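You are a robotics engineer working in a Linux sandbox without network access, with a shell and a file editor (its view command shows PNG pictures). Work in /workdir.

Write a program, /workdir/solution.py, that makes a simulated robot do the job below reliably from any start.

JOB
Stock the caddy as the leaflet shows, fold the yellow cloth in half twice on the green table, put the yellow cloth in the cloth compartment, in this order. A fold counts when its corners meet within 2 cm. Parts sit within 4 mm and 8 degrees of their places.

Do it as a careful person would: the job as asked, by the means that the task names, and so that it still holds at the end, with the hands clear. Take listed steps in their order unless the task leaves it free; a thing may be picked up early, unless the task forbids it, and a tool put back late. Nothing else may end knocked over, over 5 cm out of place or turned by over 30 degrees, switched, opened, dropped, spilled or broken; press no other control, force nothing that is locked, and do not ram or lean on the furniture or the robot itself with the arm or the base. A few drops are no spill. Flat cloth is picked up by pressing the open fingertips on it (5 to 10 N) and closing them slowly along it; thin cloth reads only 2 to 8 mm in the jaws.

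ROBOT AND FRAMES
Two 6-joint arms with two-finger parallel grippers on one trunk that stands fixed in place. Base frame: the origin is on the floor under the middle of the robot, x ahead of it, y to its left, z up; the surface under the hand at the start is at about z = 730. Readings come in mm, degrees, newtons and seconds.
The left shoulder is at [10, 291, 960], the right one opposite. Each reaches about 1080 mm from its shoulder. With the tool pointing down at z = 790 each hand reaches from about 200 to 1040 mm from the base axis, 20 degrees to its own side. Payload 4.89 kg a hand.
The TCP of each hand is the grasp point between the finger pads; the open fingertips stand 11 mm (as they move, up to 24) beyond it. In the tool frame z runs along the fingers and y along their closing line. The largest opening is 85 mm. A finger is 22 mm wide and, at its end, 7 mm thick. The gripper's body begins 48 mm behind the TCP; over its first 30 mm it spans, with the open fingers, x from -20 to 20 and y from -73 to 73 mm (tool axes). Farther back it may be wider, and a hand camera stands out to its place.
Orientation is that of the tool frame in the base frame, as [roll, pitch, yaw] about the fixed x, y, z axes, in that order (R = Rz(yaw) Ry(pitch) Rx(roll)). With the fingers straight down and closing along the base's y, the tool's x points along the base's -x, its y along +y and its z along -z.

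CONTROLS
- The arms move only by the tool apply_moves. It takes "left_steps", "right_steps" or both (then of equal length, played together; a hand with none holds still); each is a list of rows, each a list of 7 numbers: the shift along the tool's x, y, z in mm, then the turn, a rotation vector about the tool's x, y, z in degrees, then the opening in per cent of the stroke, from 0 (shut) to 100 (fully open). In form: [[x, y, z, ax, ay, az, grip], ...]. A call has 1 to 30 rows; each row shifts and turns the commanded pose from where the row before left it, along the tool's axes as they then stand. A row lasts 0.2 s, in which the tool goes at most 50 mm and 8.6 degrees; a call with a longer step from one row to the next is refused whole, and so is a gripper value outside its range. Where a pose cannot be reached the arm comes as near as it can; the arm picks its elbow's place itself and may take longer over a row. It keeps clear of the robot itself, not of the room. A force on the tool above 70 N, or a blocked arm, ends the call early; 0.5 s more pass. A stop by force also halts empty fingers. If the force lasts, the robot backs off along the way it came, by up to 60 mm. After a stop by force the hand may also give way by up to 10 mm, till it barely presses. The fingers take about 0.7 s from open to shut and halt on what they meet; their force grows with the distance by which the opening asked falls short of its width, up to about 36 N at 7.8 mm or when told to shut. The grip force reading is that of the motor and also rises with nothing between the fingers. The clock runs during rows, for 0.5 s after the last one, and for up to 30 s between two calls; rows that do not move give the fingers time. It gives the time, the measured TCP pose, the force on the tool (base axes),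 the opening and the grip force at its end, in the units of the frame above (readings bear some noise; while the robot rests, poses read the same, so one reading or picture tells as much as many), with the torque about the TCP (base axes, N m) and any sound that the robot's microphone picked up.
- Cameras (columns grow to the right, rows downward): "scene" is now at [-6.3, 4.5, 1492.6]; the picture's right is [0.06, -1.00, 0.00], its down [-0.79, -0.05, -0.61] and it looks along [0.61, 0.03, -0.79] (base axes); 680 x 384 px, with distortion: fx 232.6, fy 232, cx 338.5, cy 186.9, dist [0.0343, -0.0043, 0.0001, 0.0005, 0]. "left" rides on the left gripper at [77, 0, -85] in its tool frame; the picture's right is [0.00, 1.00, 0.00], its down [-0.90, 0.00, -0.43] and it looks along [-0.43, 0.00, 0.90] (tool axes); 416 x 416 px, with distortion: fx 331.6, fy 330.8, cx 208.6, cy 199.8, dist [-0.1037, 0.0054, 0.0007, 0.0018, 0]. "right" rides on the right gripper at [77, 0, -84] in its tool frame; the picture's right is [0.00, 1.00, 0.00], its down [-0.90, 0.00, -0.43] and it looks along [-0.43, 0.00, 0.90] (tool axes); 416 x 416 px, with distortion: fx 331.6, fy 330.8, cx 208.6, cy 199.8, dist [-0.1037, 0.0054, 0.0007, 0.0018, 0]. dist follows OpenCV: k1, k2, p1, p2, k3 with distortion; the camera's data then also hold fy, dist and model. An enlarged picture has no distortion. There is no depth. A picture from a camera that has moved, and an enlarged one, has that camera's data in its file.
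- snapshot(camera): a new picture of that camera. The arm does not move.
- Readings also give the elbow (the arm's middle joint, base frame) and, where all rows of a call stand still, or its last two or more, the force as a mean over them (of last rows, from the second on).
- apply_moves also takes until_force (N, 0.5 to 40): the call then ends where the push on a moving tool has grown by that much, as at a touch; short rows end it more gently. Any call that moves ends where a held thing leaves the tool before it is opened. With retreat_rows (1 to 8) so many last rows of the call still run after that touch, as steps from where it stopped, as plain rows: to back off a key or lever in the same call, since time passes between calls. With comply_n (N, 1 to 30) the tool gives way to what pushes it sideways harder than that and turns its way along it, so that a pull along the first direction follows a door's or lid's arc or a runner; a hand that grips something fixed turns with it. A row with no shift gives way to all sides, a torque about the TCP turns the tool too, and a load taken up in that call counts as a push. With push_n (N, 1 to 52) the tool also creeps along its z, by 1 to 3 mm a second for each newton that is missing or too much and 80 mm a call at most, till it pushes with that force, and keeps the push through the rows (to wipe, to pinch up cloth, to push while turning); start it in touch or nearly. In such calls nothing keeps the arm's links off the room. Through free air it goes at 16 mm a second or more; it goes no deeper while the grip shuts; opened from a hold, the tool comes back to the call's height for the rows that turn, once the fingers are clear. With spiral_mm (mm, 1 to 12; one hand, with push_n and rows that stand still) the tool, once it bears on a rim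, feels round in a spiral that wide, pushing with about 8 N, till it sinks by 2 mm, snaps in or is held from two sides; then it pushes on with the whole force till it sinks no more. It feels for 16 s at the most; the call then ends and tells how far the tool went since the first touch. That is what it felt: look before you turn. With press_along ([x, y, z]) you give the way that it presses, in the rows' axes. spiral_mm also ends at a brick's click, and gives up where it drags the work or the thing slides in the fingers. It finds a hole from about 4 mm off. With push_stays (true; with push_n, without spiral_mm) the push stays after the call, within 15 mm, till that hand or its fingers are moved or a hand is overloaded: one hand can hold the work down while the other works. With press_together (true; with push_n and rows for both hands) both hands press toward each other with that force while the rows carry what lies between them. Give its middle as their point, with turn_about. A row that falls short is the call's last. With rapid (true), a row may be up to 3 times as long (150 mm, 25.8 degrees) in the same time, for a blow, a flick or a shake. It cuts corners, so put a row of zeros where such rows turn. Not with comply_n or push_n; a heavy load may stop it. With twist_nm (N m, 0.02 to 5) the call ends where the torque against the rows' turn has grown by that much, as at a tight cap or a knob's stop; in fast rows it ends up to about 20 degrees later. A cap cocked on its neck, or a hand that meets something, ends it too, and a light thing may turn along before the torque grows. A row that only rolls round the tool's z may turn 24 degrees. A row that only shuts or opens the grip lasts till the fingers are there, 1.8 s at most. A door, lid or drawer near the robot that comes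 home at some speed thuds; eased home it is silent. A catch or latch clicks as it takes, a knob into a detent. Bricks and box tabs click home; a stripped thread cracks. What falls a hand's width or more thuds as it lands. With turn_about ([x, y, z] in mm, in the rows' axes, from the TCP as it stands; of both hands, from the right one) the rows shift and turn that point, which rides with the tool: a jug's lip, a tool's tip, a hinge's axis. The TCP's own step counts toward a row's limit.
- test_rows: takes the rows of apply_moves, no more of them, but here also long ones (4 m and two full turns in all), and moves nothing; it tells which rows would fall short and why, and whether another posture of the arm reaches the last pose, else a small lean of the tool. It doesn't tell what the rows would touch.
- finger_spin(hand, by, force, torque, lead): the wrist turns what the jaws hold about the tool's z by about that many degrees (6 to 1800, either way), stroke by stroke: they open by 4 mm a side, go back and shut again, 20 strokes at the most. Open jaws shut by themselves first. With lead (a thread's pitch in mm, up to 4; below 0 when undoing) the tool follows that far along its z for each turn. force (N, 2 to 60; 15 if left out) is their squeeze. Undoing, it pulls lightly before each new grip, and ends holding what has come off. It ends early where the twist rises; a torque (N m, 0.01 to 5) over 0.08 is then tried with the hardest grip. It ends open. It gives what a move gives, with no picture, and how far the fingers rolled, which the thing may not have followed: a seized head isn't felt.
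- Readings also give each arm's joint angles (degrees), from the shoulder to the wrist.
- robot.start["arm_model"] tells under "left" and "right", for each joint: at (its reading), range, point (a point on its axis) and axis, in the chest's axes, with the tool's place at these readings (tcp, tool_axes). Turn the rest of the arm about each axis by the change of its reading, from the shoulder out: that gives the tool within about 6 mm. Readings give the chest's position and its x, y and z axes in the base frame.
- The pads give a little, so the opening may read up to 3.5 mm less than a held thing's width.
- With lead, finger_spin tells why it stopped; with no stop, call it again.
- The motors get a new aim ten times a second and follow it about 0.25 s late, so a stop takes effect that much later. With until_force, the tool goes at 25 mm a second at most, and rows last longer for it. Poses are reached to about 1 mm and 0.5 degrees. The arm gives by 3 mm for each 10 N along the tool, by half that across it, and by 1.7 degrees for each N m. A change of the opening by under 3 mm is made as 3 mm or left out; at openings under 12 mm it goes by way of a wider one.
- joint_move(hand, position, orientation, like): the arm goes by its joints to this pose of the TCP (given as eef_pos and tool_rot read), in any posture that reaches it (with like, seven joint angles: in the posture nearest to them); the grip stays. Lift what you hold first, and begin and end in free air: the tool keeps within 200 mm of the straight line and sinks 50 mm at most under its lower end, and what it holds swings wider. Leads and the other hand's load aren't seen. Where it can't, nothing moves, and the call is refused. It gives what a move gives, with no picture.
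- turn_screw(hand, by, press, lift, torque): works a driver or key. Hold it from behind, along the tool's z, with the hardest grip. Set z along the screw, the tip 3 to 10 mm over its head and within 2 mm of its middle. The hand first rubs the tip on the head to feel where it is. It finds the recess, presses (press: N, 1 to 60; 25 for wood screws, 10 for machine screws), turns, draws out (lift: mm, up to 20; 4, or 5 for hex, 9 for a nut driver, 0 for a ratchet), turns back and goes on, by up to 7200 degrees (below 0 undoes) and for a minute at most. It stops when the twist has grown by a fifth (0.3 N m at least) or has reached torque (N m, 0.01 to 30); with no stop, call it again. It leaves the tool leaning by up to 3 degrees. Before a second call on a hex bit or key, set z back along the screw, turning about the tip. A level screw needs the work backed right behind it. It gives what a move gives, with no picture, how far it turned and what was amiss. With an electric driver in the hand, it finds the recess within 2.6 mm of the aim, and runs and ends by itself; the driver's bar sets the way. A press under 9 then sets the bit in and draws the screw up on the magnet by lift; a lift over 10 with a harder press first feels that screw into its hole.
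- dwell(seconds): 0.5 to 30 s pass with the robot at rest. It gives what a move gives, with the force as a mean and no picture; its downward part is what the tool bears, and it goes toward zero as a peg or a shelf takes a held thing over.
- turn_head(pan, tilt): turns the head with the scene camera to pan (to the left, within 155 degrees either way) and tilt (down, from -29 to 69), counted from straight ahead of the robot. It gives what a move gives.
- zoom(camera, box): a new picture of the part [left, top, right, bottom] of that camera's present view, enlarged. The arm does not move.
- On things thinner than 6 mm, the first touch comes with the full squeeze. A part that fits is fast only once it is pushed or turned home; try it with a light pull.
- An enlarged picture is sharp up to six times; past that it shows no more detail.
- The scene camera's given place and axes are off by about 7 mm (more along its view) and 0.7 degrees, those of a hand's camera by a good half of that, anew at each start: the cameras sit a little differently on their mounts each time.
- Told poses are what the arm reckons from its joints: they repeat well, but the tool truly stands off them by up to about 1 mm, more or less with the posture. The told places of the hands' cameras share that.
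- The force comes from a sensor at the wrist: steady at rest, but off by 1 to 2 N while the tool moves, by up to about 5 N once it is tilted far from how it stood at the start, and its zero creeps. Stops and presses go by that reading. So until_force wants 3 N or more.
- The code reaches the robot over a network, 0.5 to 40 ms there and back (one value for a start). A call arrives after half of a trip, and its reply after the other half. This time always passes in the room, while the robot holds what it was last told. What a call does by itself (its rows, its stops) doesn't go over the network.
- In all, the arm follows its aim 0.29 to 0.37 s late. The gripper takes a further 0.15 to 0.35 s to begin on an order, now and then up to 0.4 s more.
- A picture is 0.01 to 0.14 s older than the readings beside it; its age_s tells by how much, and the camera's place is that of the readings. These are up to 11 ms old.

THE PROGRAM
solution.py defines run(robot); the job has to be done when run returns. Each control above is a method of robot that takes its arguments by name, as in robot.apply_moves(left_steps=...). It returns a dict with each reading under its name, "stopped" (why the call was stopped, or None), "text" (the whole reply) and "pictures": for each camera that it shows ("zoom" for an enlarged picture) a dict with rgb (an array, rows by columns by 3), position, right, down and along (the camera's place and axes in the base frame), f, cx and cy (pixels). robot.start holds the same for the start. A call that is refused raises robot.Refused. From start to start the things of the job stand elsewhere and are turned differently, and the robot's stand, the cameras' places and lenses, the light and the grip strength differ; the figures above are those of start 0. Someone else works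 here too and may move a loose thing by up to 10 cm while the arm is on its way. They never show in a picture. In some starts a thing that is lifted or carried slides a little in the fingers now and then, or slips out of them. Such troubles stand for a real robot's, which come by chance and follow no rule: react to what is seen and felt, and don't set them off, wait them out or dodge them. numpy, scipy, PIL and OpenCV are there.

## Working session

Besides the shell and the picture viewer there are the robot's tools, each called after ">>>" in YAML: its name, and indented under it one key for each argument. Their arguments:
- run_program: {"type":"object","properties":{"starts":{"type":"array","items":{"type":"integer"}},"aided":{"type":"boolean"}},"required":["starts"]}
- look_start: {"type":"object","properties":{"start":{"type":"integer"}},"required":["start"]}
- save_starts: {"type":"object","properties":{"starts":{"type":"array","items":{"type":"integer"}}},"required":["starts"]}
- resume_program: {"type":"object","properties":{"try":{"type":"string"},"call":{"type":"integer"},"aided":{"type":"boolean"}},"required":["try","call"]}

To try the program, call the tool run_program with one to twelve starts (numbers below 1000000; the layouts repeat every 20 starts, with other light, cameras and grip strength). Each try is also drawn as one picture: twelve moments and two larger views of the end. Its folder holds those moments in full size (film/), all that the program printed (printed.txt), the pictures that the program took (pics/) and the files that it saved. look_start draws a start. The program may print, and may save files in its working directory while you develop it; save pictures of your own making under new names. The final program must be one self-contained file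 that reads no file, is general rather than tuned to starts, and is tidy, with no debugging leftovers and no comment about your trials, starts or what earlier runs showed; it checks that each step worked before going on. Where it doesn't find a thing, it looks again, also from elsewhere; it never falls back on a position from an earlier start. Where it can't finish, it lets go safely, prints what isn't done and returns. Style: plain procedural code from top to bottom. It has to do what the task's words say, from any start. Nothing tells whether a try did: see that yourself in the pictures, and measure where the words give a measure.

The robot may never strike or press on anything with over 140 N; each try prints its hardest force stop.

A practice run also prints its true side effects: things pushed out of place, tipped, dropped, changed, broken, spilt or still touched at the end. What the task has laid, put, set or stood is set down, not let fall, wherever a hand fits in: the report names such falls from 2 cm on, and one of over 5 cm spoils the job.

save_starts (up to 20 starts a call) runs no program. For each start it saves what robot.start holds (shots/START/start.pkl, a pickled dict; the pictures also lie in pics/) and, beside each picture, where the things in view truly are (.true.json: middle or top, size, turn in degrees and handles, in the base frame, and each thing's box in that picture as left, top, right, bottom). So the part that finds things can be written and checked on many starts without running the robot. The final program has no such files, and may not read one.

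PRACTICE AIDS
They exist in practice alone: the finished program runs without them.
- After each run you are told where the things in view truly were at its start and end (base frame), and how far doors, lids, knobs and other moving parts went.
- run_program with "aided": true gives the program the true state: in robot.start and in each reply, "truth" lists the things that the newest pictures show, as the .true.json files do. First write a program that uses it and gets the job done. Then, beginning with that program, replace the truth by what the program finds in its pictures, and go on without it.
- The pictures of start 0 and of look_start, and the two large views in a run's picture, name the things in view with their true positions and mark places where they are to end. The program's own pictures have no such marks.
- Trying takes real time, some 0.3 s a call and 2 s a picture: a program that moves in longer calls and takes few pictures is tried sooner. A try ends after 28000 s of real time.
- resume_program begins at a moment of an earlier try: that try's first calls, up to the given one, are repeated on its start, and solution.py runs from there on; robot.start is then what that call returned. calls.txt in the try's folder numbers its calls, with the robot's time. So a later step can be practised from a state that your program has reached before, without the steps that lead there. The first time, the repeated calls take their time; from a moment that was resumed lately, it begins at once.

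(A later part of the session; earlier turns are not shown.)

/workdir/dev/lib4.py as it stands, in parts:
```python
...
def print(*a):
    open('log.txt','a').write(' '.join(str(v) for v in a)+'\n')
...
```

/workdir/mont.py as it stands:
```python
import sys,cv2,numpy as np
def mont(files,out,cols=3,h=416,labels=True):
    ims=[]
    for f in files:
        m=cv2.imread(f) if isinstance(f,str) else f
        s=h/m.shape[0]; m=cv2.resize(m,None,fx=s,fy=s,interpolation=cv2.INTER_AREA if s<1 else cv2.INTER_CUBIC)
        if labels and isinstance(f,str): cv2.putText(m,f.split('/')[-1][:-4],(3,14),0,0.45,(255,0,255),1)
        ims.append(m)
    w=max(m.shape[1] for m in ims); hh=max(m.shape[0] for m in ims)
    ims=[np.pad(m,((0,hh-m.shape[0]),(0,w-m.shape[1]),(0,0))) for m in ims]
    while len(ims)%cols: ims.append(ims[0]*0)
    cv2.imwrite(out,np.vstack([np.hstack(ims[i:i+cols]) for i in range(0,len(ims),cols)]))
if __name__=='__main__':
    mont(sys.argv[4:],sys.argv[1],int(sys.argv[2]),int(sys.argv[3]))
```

```bash
cd /workdir; tail -90 runs/023_start13/log.txt | cut -c1-200; for s in 0 2 5 17 6; do echo == $s; grep -E "TRUTH|STOP|seated|likeness|upside" runs/023_start$s/log.txt | cut -c1-140 | tr '\n' ';' | cut -c1-3000; echo; done
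```

```text
    plan_grasp tape roll -> (0 -60 52)
#85 147.8 appl travel:290 (r [873.7 -130.2 878.9] F [-0.20 0.30 0.60] w 62.7 gf 0)
#86 None snap snapshot:303
    fit_resting heat paste -> (0.90 err [-0.00 -0.57 -0.50])
    fit_resting solder dispenser -> (0.99 err [-0.05 -0.59 -0.50])
    parts_from_hand tape roll -> False
#87 151.2 appl travel:290 (r [841.1 -130.5 960.0] F [0.10 -0.20 -0.60] w 84.8 gf 0)
#88 None snap snapshot:303
    fit_resting tape roll -> (0.94 err [-0.50 -0.12 0.20])
    fit_resting heat paste -> (0.90 err [0.08 -0.35 -0.50])
    fit_resting solder dispenser -> (0.99 err [-0.10 -0.32 -0.50])
    parts_from_hand tape roll -> True
    plan_grasp tape roll -> (0 -60 52)
#89 154.5 appl travel:290 (r [874.0 -130.7 879.2] F [-0.30 0.40 0.10] w 62.7 gf 0)
#90 None snap snapshot:303
    fit_resting heat paste -> (0.91 err [0.13 -0.80 -0.50])
    fit_resting solder dispenser -> (0.96 err [0.02 -0.78 -0.50])
    parts_from_hand tape roll -> False
#91 157.9 appl travel:290 (r [842.0 -130.6 959.9] F [0.70 0.30 -0.20] w 84.8 gf 0)
#92 None snap snapshot:303
    fit_resting tape roll -> (0.94 err [-0.45 -0.06 0.20])
    fit_resting heat paste -> (0.90 err [0.07 -0.46 -0.50])
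    fit_resting solder dispenser -> (0.98 err [-0.03 -0.36 -0.50])
    parts_from_hand tape roll -> True
    plan_grasp tape roll -> (0 -60 52)
#93 161.2 appl travel:290 (r [873.9 -130.3 879.3] F [-0.30 0.70 0.10] w 62.7 gf 0)
#94 None snap snapshot:303
    fit_resting heat paste -> (0.91 err [-0.04 -0.64 -0.50])
    fit_resting solder dispenser -> (0.99 err [-0.17 -0.69 -0.50])
    parts_from_hand tape roll -> False
#95 164.6 appl travel:290 (r [841.5 -130.7 960.0] F [0.20 -0.30 -0.30] w 84.8 gf 0)
#96 None snap snapshot:303
    fit_resting tape roll -> (0.94 err [-0.18 -0.28 0.20])
    fit_resting heat paste -> (0.88 err [0.29 -0.58 -0.50])
    fit_resting solder dispenser -> (0.99 err [0.23 -0.45 -0.50])
    parts_from_hand tape roll -> True
    plan_grasp tape roll -> (0 -60 52)
#97 167.9 appl travel:290 (r [874.1 -130.6 879.0] F [-0.40 0.50 0.30] w 62.7 gf 0)
#98 None snap snapshot:303
    fit_resting heat paste -> (0.89 err [0.01 -0.64 -0.50])
    fit_resting solder dispenser -> (0.95 err [-0.00 -0.62 -0.50])
    parts_from_hand tape roll -> False
#99 171.1 appl travel:290 (r [841.8 -130.7 960.2] F [0.40 -0.20 -0.70] w 84.8 gf 0)
#100 None snap snapshot:303
    fit_resting tape roll -> (0.92 err [-0.29 -0.27 0.20])
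    fit_resting heat paste -> (0.89 err [0.37 -0.73 -0.50])
    fit_resting solder dispenser -> (0.98 err [0.35 -0.64 -0.50])
    parts_from_hand tape roll -> True
    plan_grasp tape roll -> (0 -60 52)
#101 174.5 appl travel:290 (r [873.7 -131.1 879.4] F [0.50 0.00 0.30] w 62.7 gf 0)
#102 None snap snapshot:303
    fit_resting heat paste -> (0.93 err [-0.03 -0.68 -0.50])
    fit_resting solder dispenser -> (0.98 err [-0.02 -0.60 -0.50])
    parts_from_hand tape roll -> False
#103 177.9 appl travel:290 (r [841.5 -130.9 960.1] F [0.60 -0.50 -0.40] w 84.8 gf 0)
#104 None snap snapshot:303
    fit_resting tape roll -> (0.94 err [-0.32 -0.53 0.20])
    fit_resting heat paste -> (0.93 err [0.18 -0.91 -0.50])
    fit_resting solder dispenser -> (0.99 err [0.11 -0.81 -0.50])
    parts_from_hand tape roll -> True
    plan_grasp tape roll -> (0 -60 52)
#105 181.2 appl travel:290 (r [873.9 -130.9 879.5] F [0.10 0.20 -0.10] w 62.7 gf 0)
#106 None snap snapshot:303
    fit_resting heat paste -> (0.91 err [0.10 -0.76 -0.50])
    fit_resting solder dispenser -> (0.99 err [0.13 -0.75 -0.50])
    parts_from_hand tape roll -> False
#107 184.5 appl travel:290 (r [841.2 -131.4 960.2] F [-0.40 0.00 -0.70] w 84.8 gf 0)
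#108 None snap snapshot:303
    fit_resting tape roll -> (0.94 err [-0.28 -0.58 0.20])
    fit_resting heat paste -> (0.88 err [0.29 -0.96 -0.50])
    fit_resting solder dispenser -> (0.99 err [0.23 -0.81 -0.50])
    parts_from_hand tape roll -> True
    plan_grasp tape roll -> (0 -60 52)
#109 187.8 appl travel:290 (r [873.6 -131.3 879.0] F [0.60 -0.10 0.20] w 62.7 gf 0)
#110 None snap snapshot:303
    fit_resting heat paste -> (0.88 err [0.10 -0.88 -0.50])
    fit_resting solder dispenser -> (0.98 err [0.08 -0.90 -0.50])
    parts_from_hand tape roll -> False
#111 191.2 appl travel:290 (r [841.8 -131.6 960.0] F [0.50 -0.10 -0.10] w 84.8 gf 0)
#112 None snap snapshot:303
    fit_resting tape roll -> (0.92 err [-0.09 -0.34 0.20])
    fit_resting heat paste -> (0.89 err [0.41 -0.73 -0.50])
    fit_resting solder dispenser -> (0.99 err [0.23 -0.54 -0.50])
    parts_from_hand tape roll -> True
    plan_grasp tape roll -> (0 -60 52)
#113 194.5 appl travel:290 (r [873.5 -131.4 879.3] F [0.80 0.50 -0.20] w 62.7 gf 0)
#114 None snap snapshot:303
    fit_resting heat paste -> (0.93 err [-0.17 -0.75 -0.50])
    fit_resting solder dispenser -> (0.96 err [-0.14 -0.73 -0.50])
    parts_from_hand tape roll -> False
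== 0
     TRUTH dusting brush [548.0 -201.0 815.0] tilt 0 yaw -91.0 was [653.0 -380.0 768.0];     TRUTH dusting brush [548.0 -201.0 807.0] tilt 0 yaw -91.0 was [548.0 -201.0 815.0];     TRUTH dusting brush [549.0 -199.0 807.0] tilt 0 yaw -91.0 was [548.0 -201.0 807.0];#31 58.6 appl insert:980 (r [548.6 -199.3 785.1] F [1.10 0.30 0.70] w 24.7 gf 35) STOP 10 (right hand): the force on the tool changed by as ;     TRUTH dusting brush [549.0 -199.0 774.0] tilt 0 yaw -91.0 was [549.0 -199.0 807.0];    likeness dusting brush [0.64];    seated dusting brush -> True;     TRUTH screen cleaner [549.0 -140.0 822.0] tilt 0 yaw 165.0 was [442.0 -276.0 775.0];     TRUTH screen cleaner [549.0 -140.0 814.0] tilt 0 yaw 165.0 was [549.0 -140.0 822.0];#45 79.4 appl insert:980 (r [549.0 -140.9 795.5] F [0.30 0.50 1.6] w 29.6 gf 32) STOP 10 (right hand): the force on the tool changed by as m;     TRUTH screen cleaner [549.0 -141.0 781.0] tilt 0 yaw 165.0 was [549.0 -141.0 814.0];    likeness screen cleaner [0.78];    seated screen cleaner -> True;     TRUTH contact spray can [547.0 -81.0 825.0] tilt 0 yaw 171.0 was [747.0 -400.0 778.0];     TRUTH contact spray can [548.0 -80.0 817.0] tilt 0 yaw 171.0 was [547.0 -81.0 825.0];#59 102.1 appl insert:980 (r [550.2 -80.5 804.3] F [1.5 0.30 0.60] w 34.3 gf 28) STOP 10 (right hand): the force on the tool changed by as m;     TRUTH contact spray can [549.0 -80.0 784.0] tilt 0 yaw 171.0 was [548.0 -80.0 817.0];    likeness contact spray can [0.85];    seated contact spray can -> True;     TRUTH fuse pack [486.0 -142.0 782.0] tilt 0 yaw 90.0 was [598.0 -402.0 745.0];     TRUTH fuse pack [486.0 -143.0 774.0] tilt 0 yaw 90.0 was [486.0 -142.0 782.0];#73 123.3 appl insert:980 (r [486.0 -143.3 774.5] F [0.20 0.20 1.10] w 22.1 gf 31) STOP 8 (right hand): the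 force on the tool changed by as ;     TRUTH fuse pack [486.0 -143.0 751.0] tilt 0 yaw 90.0 was [486.0 -143.0 774.0];    likeness fuse pack [0.99];    seated fuse pack -> True;     TRUTH tape roll [485.0 -85.0 782.0] tilt 0 yaw 172.0 was [615.0 -293.0 740.0];     TRUTH tape roll [485.0 -85.0 774.0] tilt 0 yaw 172.0 was [485.0 -85.0 782.0];#87 142.9 appl insert:980 (r [485.0 -85.6 766.7] F [0.70 -0.60 1.9] w 51.5 gf 31) STOP 8 (right hand): the force on the tool changed by as m;     TRUTH tape roll [485.0 -85.0 750.0] tilt 0 yaw 172.0 was [485.0 -85.0 774.0];     TRUTH tape roll [485.0 -85.0 745.0] tilt 0 yaw 172.0 was [485.0 -85.0 750.0];    likeness tape roll [1.01];    seated tape roll -> True;     TRUTH heat paste [472.0 -183.0 787.0] tilt 0 yaw -60.0 was [655.0 -485.0 749.0];     TRUTH heat paste [471.0 -184.0 778.0] tilt 0 yaw -59.0 was [472.0 -183.0 787.0];#102 166.1 appl insert:980 (r [472.3 -185.0 779.1] F [0.60 0.30 1.20] w 28.1 gf 29) STOP 8 (right hand): the force on the tool changed by as;     TRUTH heat paste [472.0 -185.0 755.0] tilt 0 yaw -59.0 was [472.0 -185.0 778.0];    likeness heat paste [0.50];    seated heat paste -> True;     TRUTH solder dispenser [503.0 -210.0

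== 2
     TRUTH dusting brush [548.0 -150.0 815.0] tilt 0 yaw 94.0 was [483.0 -220.0 768.0];     TRUTH dusting brush [548.0 -149.0 807.0] tilt 0 yaw 94.0 was [548.0 -150.0 815.0];#31 58.2 appl insert:980 (r [548.7 -149.9 784.8] F [0.10 0.00 0.40] w 24.8 gf 30) STOP 10 (right hand): the force on the tool changed by as ;     TRUTH dusting brush [549.0 -150.0 774.0] tilt 0 yaw 94.0 was [549.0 -150.0 807.0];    likeness dusting brush [0.67];    seated dusting brush -> True;     TRUTH screen cleaner [548.0 -91.0 822.0] tilt 0 yaw -152.0 was [759.0 -301.0 775.0];     TRUTH screen cleaner [548.0 -90.0 813.0] tilt 0 yaw -152.0 was [549.0 -91.0 822.0];#45 79.8 appl insert:980 (r [549.4 -90.0 796.1] F [-0.70 -0.40 1.20] w 29.6 gf 31) STOP 10 (right hand): the force on the tool changed by as;     TRUTH screen cleaner [550.0 -90.0 781.0] tilt 0 yaw -151.0 was [549.0 -89.0 813.0];    likeness screen cleaner [0.73];    seated screen cleaner -> True;     TRUTH contact spray can [549.0 -31.0 825.0] tilt 0 yaw 58.0 was [638.0 -415.0 778.0];     TRUTH contact spray can [549.0 -30.0 817.0] tilt 0 yaw 58.0 was [549.0 -31.0 826.0];#59 102.8 appl insert:980 (r [546.2 -30.5 804.9] F [-0.50 -0.30 0.60] w 34.3 gf 33) STOP 10 (right hand): the force on the tool changed by a;     TRUTH contact spray can [549.0 -30.0 784.0] tilt 0 yaw 58.0 was [549.0 -30.0 817.0];    likeness contact spray can [0.83];    seated contact spray can -> True;     TRUTH fuse pack [516.0 -370.0 745.0] tilt 0 yaw 99.0 was [518.0 -370.0 745.0];     TRUTH fuse pack [549.0 -411.0 763.0] tilt 0 yaw 180.0 was [516.0 -370.0 745.0];#70 121.5 appl set_down:916 (r [549.5 -411.6 765.9] F [-0.20 0.10 1.20] w 50.0 gf 29) STOP 6 (right hand): the force on the tool changed by ;     TRUTH fuse pack [549.0 -411.0 745.0] tilt 0 yaw 180.0 was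 [549.0 -411.0 763.0];     TRUTH fuse pack [485.0 -93.0 782.0] tilt 0 yaw -90.0 was [549.0 -411.0 745.0];     TRUTH fuse pack [485.0 -93.0 774.0] tilt 0 yaw -90.0 was [485.0 -93.0 782.0];#83 147.2 appl insert:980 (r [485.7 -93.5 774.6] F [-0.50 0.10 1.8] w 22.1 gf 30) STOP 8 (right hand): the force on the tool changed by as m;     TRUTH fuse pack [485.0 -93.0 751.0] tilt 0 yaw -90.0 was [485.0 -93.0 774.0];    likeness fuse pack [0.94];    seated fuse pack -> True;#93 161.2 appl carry:893 (r [530.0 -162.2 881.4] F [-0.40 -0.40 0.00] w 41.5 gf 0) STOP 8 (right hand): the held thing left the tool; the co;     TRUTH tape roll [588.0 -229.0 739.0] tilt 0 yaw -104.0 was [572.0 -276.0 740.0];     TRUTH tape roll [484.0 -37.0 782.0] tilt 0 yaw -45.0 was [587.0 -229.0 740.0];    upside_down tape roll -> False;     TRUTH tape roll [484.0 -36.0 774.0] tilt 0 yaw -45.0 was [484.0 -37.0 782.0];#106 181.8 appl insert:980 (r [486.3 -34.9 766.9] F [0.20 0.00 0.30] w 50.0 gf 26) STOP 8 (right hand): the force on the tool changed by as ;     TRUTH tape roll [486.0 -35.0 750.0] tilt 0 yaw -45.0 was [485.0 -35.0 774.0];     TRUTH tape roll [486.0 -34.0 745.0] tilt 0 yaw -45.0 was [486.0 -35.0 750.0];  

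== 5
     TRUTH dusting brush [649.0 -101.0 817.0] tilt 0 yaw -150.0 was [939.0 -349.0 768.0];     TRUTH dusting brush [649.0 -102.0 809.0] tilt 0 yaw -150.0 was [649.0 -101.0 817.0];#31 62.3 appl insert:980 (r [648.7 -99.8 786.7] F [0.10 0.10 0.70] w 24.8 gf 27) STOP 10 (right hand): the force on the tool changed by as m;     TRUTH dusting brush [650.0 -101.0 774.0] tilt 0 yaw -150.0 was [649.0 -101.0 809.0];    likeness dusting brush [0.61];    seated dusting brush -> True;     TRUTH screen cleaner [648.0 -41.0 823.0] tilt 0 yaw 110.0 was [935.0 -225.0 775.0];     TRUTH screen cleaner [648.0 -41.0 815.0] tilt 0 yaw 110.0 was [648.0 -41.0 823.0];#45 84.1 appl insert:980 (r [646.4 -39.6 795.2] F [0.70 -0.50 1.20] w 30.0 gf 25) STOP 10 (right hand): the force on the tool changed by as ;     TRUTH screen cleaner [649.0 -40.0 781.0] tilt 0 yaw 110.0 was [649.0 -40.0 815.0];    likeness screen cleaner [0.70];    seated screen cleaner -> True;     TRUTH contact spray can [648.0 20.0 826.0] tilt 0 yaw -55.0 was [603.0 -237.0 778.0];     TRUTH contact spray can [648.0 20.0 818.0] tilt 0 yaw -55.0 was [648.0 20.0 826.0];#59 105.8 appl insert:980 (r [646.9 20.7 805.1] F [0.20 0.00 0.50] w 34.4 gf 24) STOP 10 (right hand): the force on the tool changed by as m;     TRUTH contact spray can [649.0 20.0 784.0] tilt 0 yaw -55.0 was [648.0 20.0 818.0];    likeness contact spray can [0.84];    seated contact spray can -> True;     TRUTH fuse pack [586.0 -42.0 782.0] tilt 1 yaw -90.0 was [712.0 -202.0 745.0];     TRUTH fuse pack [585.0 -43.0 774.0] tilt 1 yaw -90.0 was [586.0 -42.0 782.0];#73 125.3 appl insert:980 (r [585.8 -42.1 774.7] F [0.20 -0.40 1.00] w 22.0 gf 23) STOP 8 (right hand): the force on the tool changed by as ;     TRUTH fuse pack [586.0 -42.0 751.0] tilt 1 yaw -90.0 was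 [586.0 -43.0 774.0];    likeness fuse pack [0.99];    seated fuse pack -> True;     TRUTH tape roll [585.0 13.0 783.0] tilt 0 yaw 114.0 was [640.0 -322.0 739.0];     TRUTH tape roll [585.0 14.0 774.0] tilt 0 yaw 114.0 was [585.0 13.0 783.0];#87 145.9 appl insert:980 (r [586.1 15.2 766.6] F [0.10 -0.30 0.80] w 51.6 gf 24) STOP 9 (right hand): the force on the tool changed by as m;     TRUTH tape roll [586.0 15.0 749.0] tilt 0 yaw 114.0 was [586.0 15.0 774.0];     TRUTH tape roll [586.0 15.0 745.0] tilt 0 yaw 113.0 was [586.0 15.0 749.0];    likeness tape roll [1.01];    seated tape roll -> True;     TRUTH heat paste [572.0 -83.0 786.0] tilt 0 yaw -25.0 was [729.0 -315.0 749.0];     TRUTH heat paste [571.0 -84.0 779.0] tilt 0 yaw -25.0 was [572.0 -83.0 786.0];     TRUTH heat paste [572.0 -86.0 779.0] tilt 0 yaw -25.0 was [571.0 -84.0 779.0];#102 168.0 appl insert:980 (r [571.4 -84.8 776.1] F [0.20 0.20 0.50] w 28.0 gf 25) STOP 8 (right hand): the force on the tool changed by as ;     TRUTH heat paste [572.0 -86.0 755.0] tilt 0 yaw -25.0 was [572.0 -86.0 779.0];    likeness heat paste [0.43];    seated heat paste -> True;     TRUTH solder dispenser [602.0 -110.0 804.0] tilt 0 yaw -124.0 

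== 17
     TRUTH dusting brush [698.0 -50.0 816.0] tilt 0 yaw 166.0 was [809.0 -204.0 768.0];     TRUTH dusting brush [699.0 -50.0 808.0] tilt 0 yaw 166.0 was [698.0 -50.0 816.0];#31 62.6 appl insert:980 (r [699.5 -49.5 785.8] F [0.40 0.10 1.30] w 24.9 gf 30) STOP 10 (right hand): the force on the tool changed by as m;     TRUTH dusting brush [700.0 -50.0 774.0] tilt 0 yaw 166.0 was [700.0 -50.0 808.0];    likeness dusting brush [0.68];    seated dusting brush -> True;     TRUTH screen cleaner [699.0 10.0 818.0] tilt 0 yaw 11.0 was [788.0 -304.0 775.0];     TRUTH screen cleaner [699.0 10.0 810.0] tilt 0 yaw 11.0 was [699.0 10.0 818.0];#45 85.4 appl insert:980 (r [699.3 10.6 799.3] F [0.30 0.10 1.6] w 29.3 gf 30) STOP 10 (right hand): the force on the tool changed by as muc;     TRUTH screen cleaner [699.0 10.0 781.0] tilt 0 yaw 11.0 was [699.0 10.0 810.0];    likeness screen cleaner [0.74];    seated screen cleaner -> True;     TRUTH contact spray can [699.0 70.0 821.0] tilt 0 yaw 37.0 was [803.0 -142.0 778.0];     TRUTH contact spray can [699.0 70.0 813.0] tilt 0 yaw 37.0 was [699.0 70.0 821.0];#60 108.9 appl insert:980 (r [699.6 70.0 801.2] F [0.20 0.00 1.5] w 34.4 gf 25) STOP 10 (right hand): the force on the tool changed by as mu;     TRUTH contact spray can [698.0 69.0 784.0] tilt 0 yaw 37.0 was [698.0 69.0 813.0];    likeness contact spray can [0.84];    seated contact spray can -> True;     TRUTH fuse pack [625.0 -225.0 745.0] tilt 0 yaw 149.0 was [627.0 -226.0 745.0];     TRUTH fuse pack [637.0 8.0 782.0] tilt 0 yaw 90.0 was [625.0 -225.0 745.0];     TRUTH fuse pack [636.0 8.0 774.0] tilt 0 yaw 90.0 was [637.0 8.0 782.0];#74 128.0 appl insert:980 (r [636.0 7.4 774.4] F [-0.20 -0.40 2.2] w 22.0 gf 26) STOP 8 (right hand): the force on the tool changed by as mu;     TRUTH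 fuse pack [637.0 7.0 751.0] tilt 0 yaw 90.0 was [637.0 7.0 774.0];    likeness fuse pack [0.99];    seated fuse pack -> True;#84 141.3 appl carry:893 (r [712.3 -176.6 878.7] F [0.80 0.00 -0.50] w 42.0 gf 0) STOP 5 (right hand): the held thing left the tool; the com;     TRUTH tape roll [636.0 65.0 782.0] tilt 0 yaw -104.0 was [711.0 -178.0 740.0];    upside_down tape roll -> False;     TRUTH tape roll [636.0 65.0 775.0] tilt 0 yaw -104.0 was [636.0 65.0 782.0];#97 160.6 appl insert:980 (r [636.7 65.1 767.4] F [-0.40 -0.20 1.5] w 50.4 gf 31) STOP 9 (right hand): the force on the tool changed by as m;     TRUTH tape roll [636.0 65.0 751.0] tilt 0 yaw -104.0 was [636.0 65.0 774.0];     TRUTH tape roll [636.0 65.0 745.0] tilt 0 yaw -105.0 was [636.0 65.0 750.0];    likeness tape roll [1.00];    seated tape roll -> True;     TRUTH heat paste [621.0 -33.0 785.0] tilt 0 yaw -16.0 was [929.0 -226.0 749.0];     TRUTH heat paste [621.0 -33.0 777.0] tilt 0 yaw -16.0 was [621.0 -33.0 785.0];     TRUTH heat paste [622.0 -35.0 777.0] tilt 0 yaw -16.0 was [621.0 -33.0 777.0];#112 184.4 appl insert:980 (r [620.4 -34.7 776.6] F [0.60 0.30 1.8] w 27.9 gf 25) STOP 8 (right hand): the force on the 

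== 6
     TRUTH dusting brush [549.0 -149.0 815.0] tilt 0 yaw -63.0 was [591.0 -220.0 768.0];     TRUTH dusting brush [549.0 -150.0 807.0] tilt 0 yaw -63.0 was [549.0 -149.0 815.0];#31 55.5 appl insert:980 (r [549.0 -149.3 784.8] F [0.20 -0.10 1.10] w 24.8 gf 39) STOP 10 (right hand): the force on the tool changed by as;     TRUTH dusting brush [549.0 -150.0 774.0] tilt 0 yaw -63.0 was [548.0 -150.0 807.0];    likeness dusting brush [0.59];    seated dusting brush -> True;     TRUTH screen cleaner [524.0 -224.0 775.0] tilt 0 yaw -118.0 was [524.0 -222.0 775.0];     TRUTH screen cleaner [549.0 -93.0 823.0] tilt 0 yaw -118.0 was [524.0 -224.0 775.0];     TRUTH screen cleaner [548.0 -92.0 815.0] tilt 0 yaw -118.0 was [549.0 -93.0 823.0];     TRUTH screen cleaner [549.0 -91.0 814.0] tilt 0 yaw -118.0 was [548.0 -92.0 815.0];#45 74.6 appl insert:980 (r [550.1 -89.9 795.6] F [0.20 0.30 0.90] w 29.5 gf 40) STOP 10 (right hand): the force on the tool changed by as m;     TRUTH screen cleaner [550.0 -90.0 781.0] tilt 0 yaw -120.0 was [549.0 -91.0 814.0];    likeness screen cleaner [0.72];    seated screen cleaner -> True;     TRUTH contact spray can [548.0 -30.0 825.0] tilt 0 yaw -20.0 was [602.0 -442.0 778.0];     TRUTH contact spray can [547.0 -29.0 817.0] tilt 0 yaw -20.0 was [548.0 -30.0 825.0];     TRUTH contact spray can [550.0 -30.0 817.0] tilt 0 yaw -20.0 was [547.0 -29.0 817.0];#59 96.3 appl insert:980 (r [548.9 -29.8 805.4] F [0.00 -0.20 0.40] w 34.8 gf 33) STOP 10 (right hand): the force on the tool changed by as ;     TRUTH contact spray can [550.0 -30.0 784.0] tilt 0 yaw -20.0 was [550.0 -30.0 817.0];    likeness contact spray can [0.84];    seated contact spray can -> True;     TRUTH fuse pack [487.0 -93.0 782.0] tilt 0 yaw -90.0 was [460.0 -322.0 745.0];     TRUTH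 fuse pack [486.0 -93.0 774.0] tilt 0 yaw -90.0 was [487.0 -93.0 782.0];     TRUTH fuse pack [487.0 -94.0 773.0] tilt 0 yaw -90.0 was [486.0 -93.0 774.0];#73 115.0 appl insert:980 (r [486.3 -93.7 784.9] F [0.00 -0.10 -0.50] w 22.0 gf 37) STOP 5 (right hand): the force on the tool changed by as;     TRUTH fuse pack [487.0 -94.0 762.0] tilt 0 yaw -90.0 was [487.0 -94.0 773.0];     TRUTH fuse pack [487.0 -94.0 751.0] tilt 0 yaw -90.0 was [487.0 -94.0 762.0];    likeness fuse pack [0.99];    seated fuse pack -> True;     TRUTH tape roll [486.0 -37.0 778.0] tilt 0 yaw 138.0 was [777.0 -284.0 740.0];     TRUTH tape roll [486.0 -37.0 771.0] tilt 0 yaw 138.0 was [486.0 -37.0 778.0];#88 143.4 appl insert:980 (r [486.4 -35.3 766.8] F [0.20 -0.70 -0.10] w 50.8 gf 40) STOP 6 (right hand): the force on the tool changed by as;     TRUTH tape roll [485.0 -36.0 755.0] tilt 0 yaw 138.0 was [485.0 -36.0 771.0];     TRUTH tape roll [485.0 -35.0 745.0] tilt 0 yaw 136.0 was [485.0 -36.0 755.0];    likeness tape roll [1.02];    seated tape roll -> True;     TRUTH heat paste [472.0 -135.0 787.0] tilt 0 yaw -134.0 was [618.0 -331.0 749.0];     TRUTH heat paste [471.0 -136.0 779.0] tilt 0 yaw -133.0 was [472.0 
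```

View /workdir/runs/023_start13/film.png

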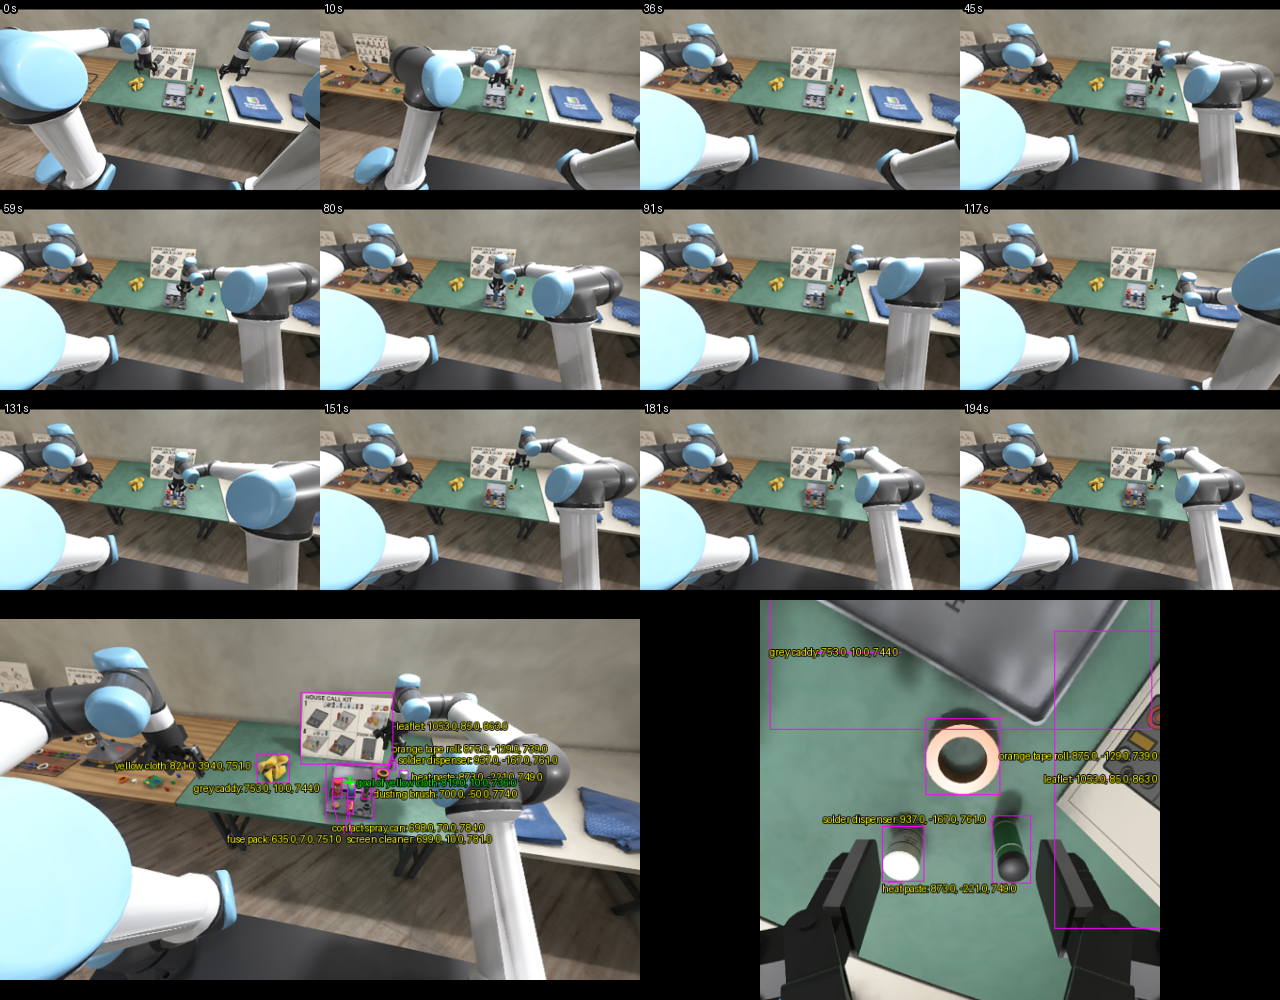

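```bash
cd /workdir; ls runs/023_start13/pics | tail -5; python3 - <<'E'
import cv2,glob,numpy as np
f=sorted(glob.glob('runs/023_start13/pics/*right.png'))
for x in f[-2:]:
    im=cv2.imread(x)[:,:,::-1]; print(x,im.shape)
im=cv2.imread(f[-1])[:,:,::-1]
for p in[(180,165),(240,165),(210,135),(210,195),(100,165)]: print(p,im[p[1],p[0]])
E
python3 mont.py /tmp/a.png 2 416 $(ls runs/023_start13/pics/*right.png | tail -2)
```

```text
132_right.png
135_right.json
135_right.png
137_right.json
137_right.png
runs/023_start13/pics/135_right.png (416, 416, 3)
runs/023_start13/pics/137_right.png (416, 416, 3)
(180, 165) [239 221 199]
(240, 165) [238 204 175]
(210, 135) [237 194 164]
(210, 195) [239 237 221]
(100, 165) [109 145 128]
```

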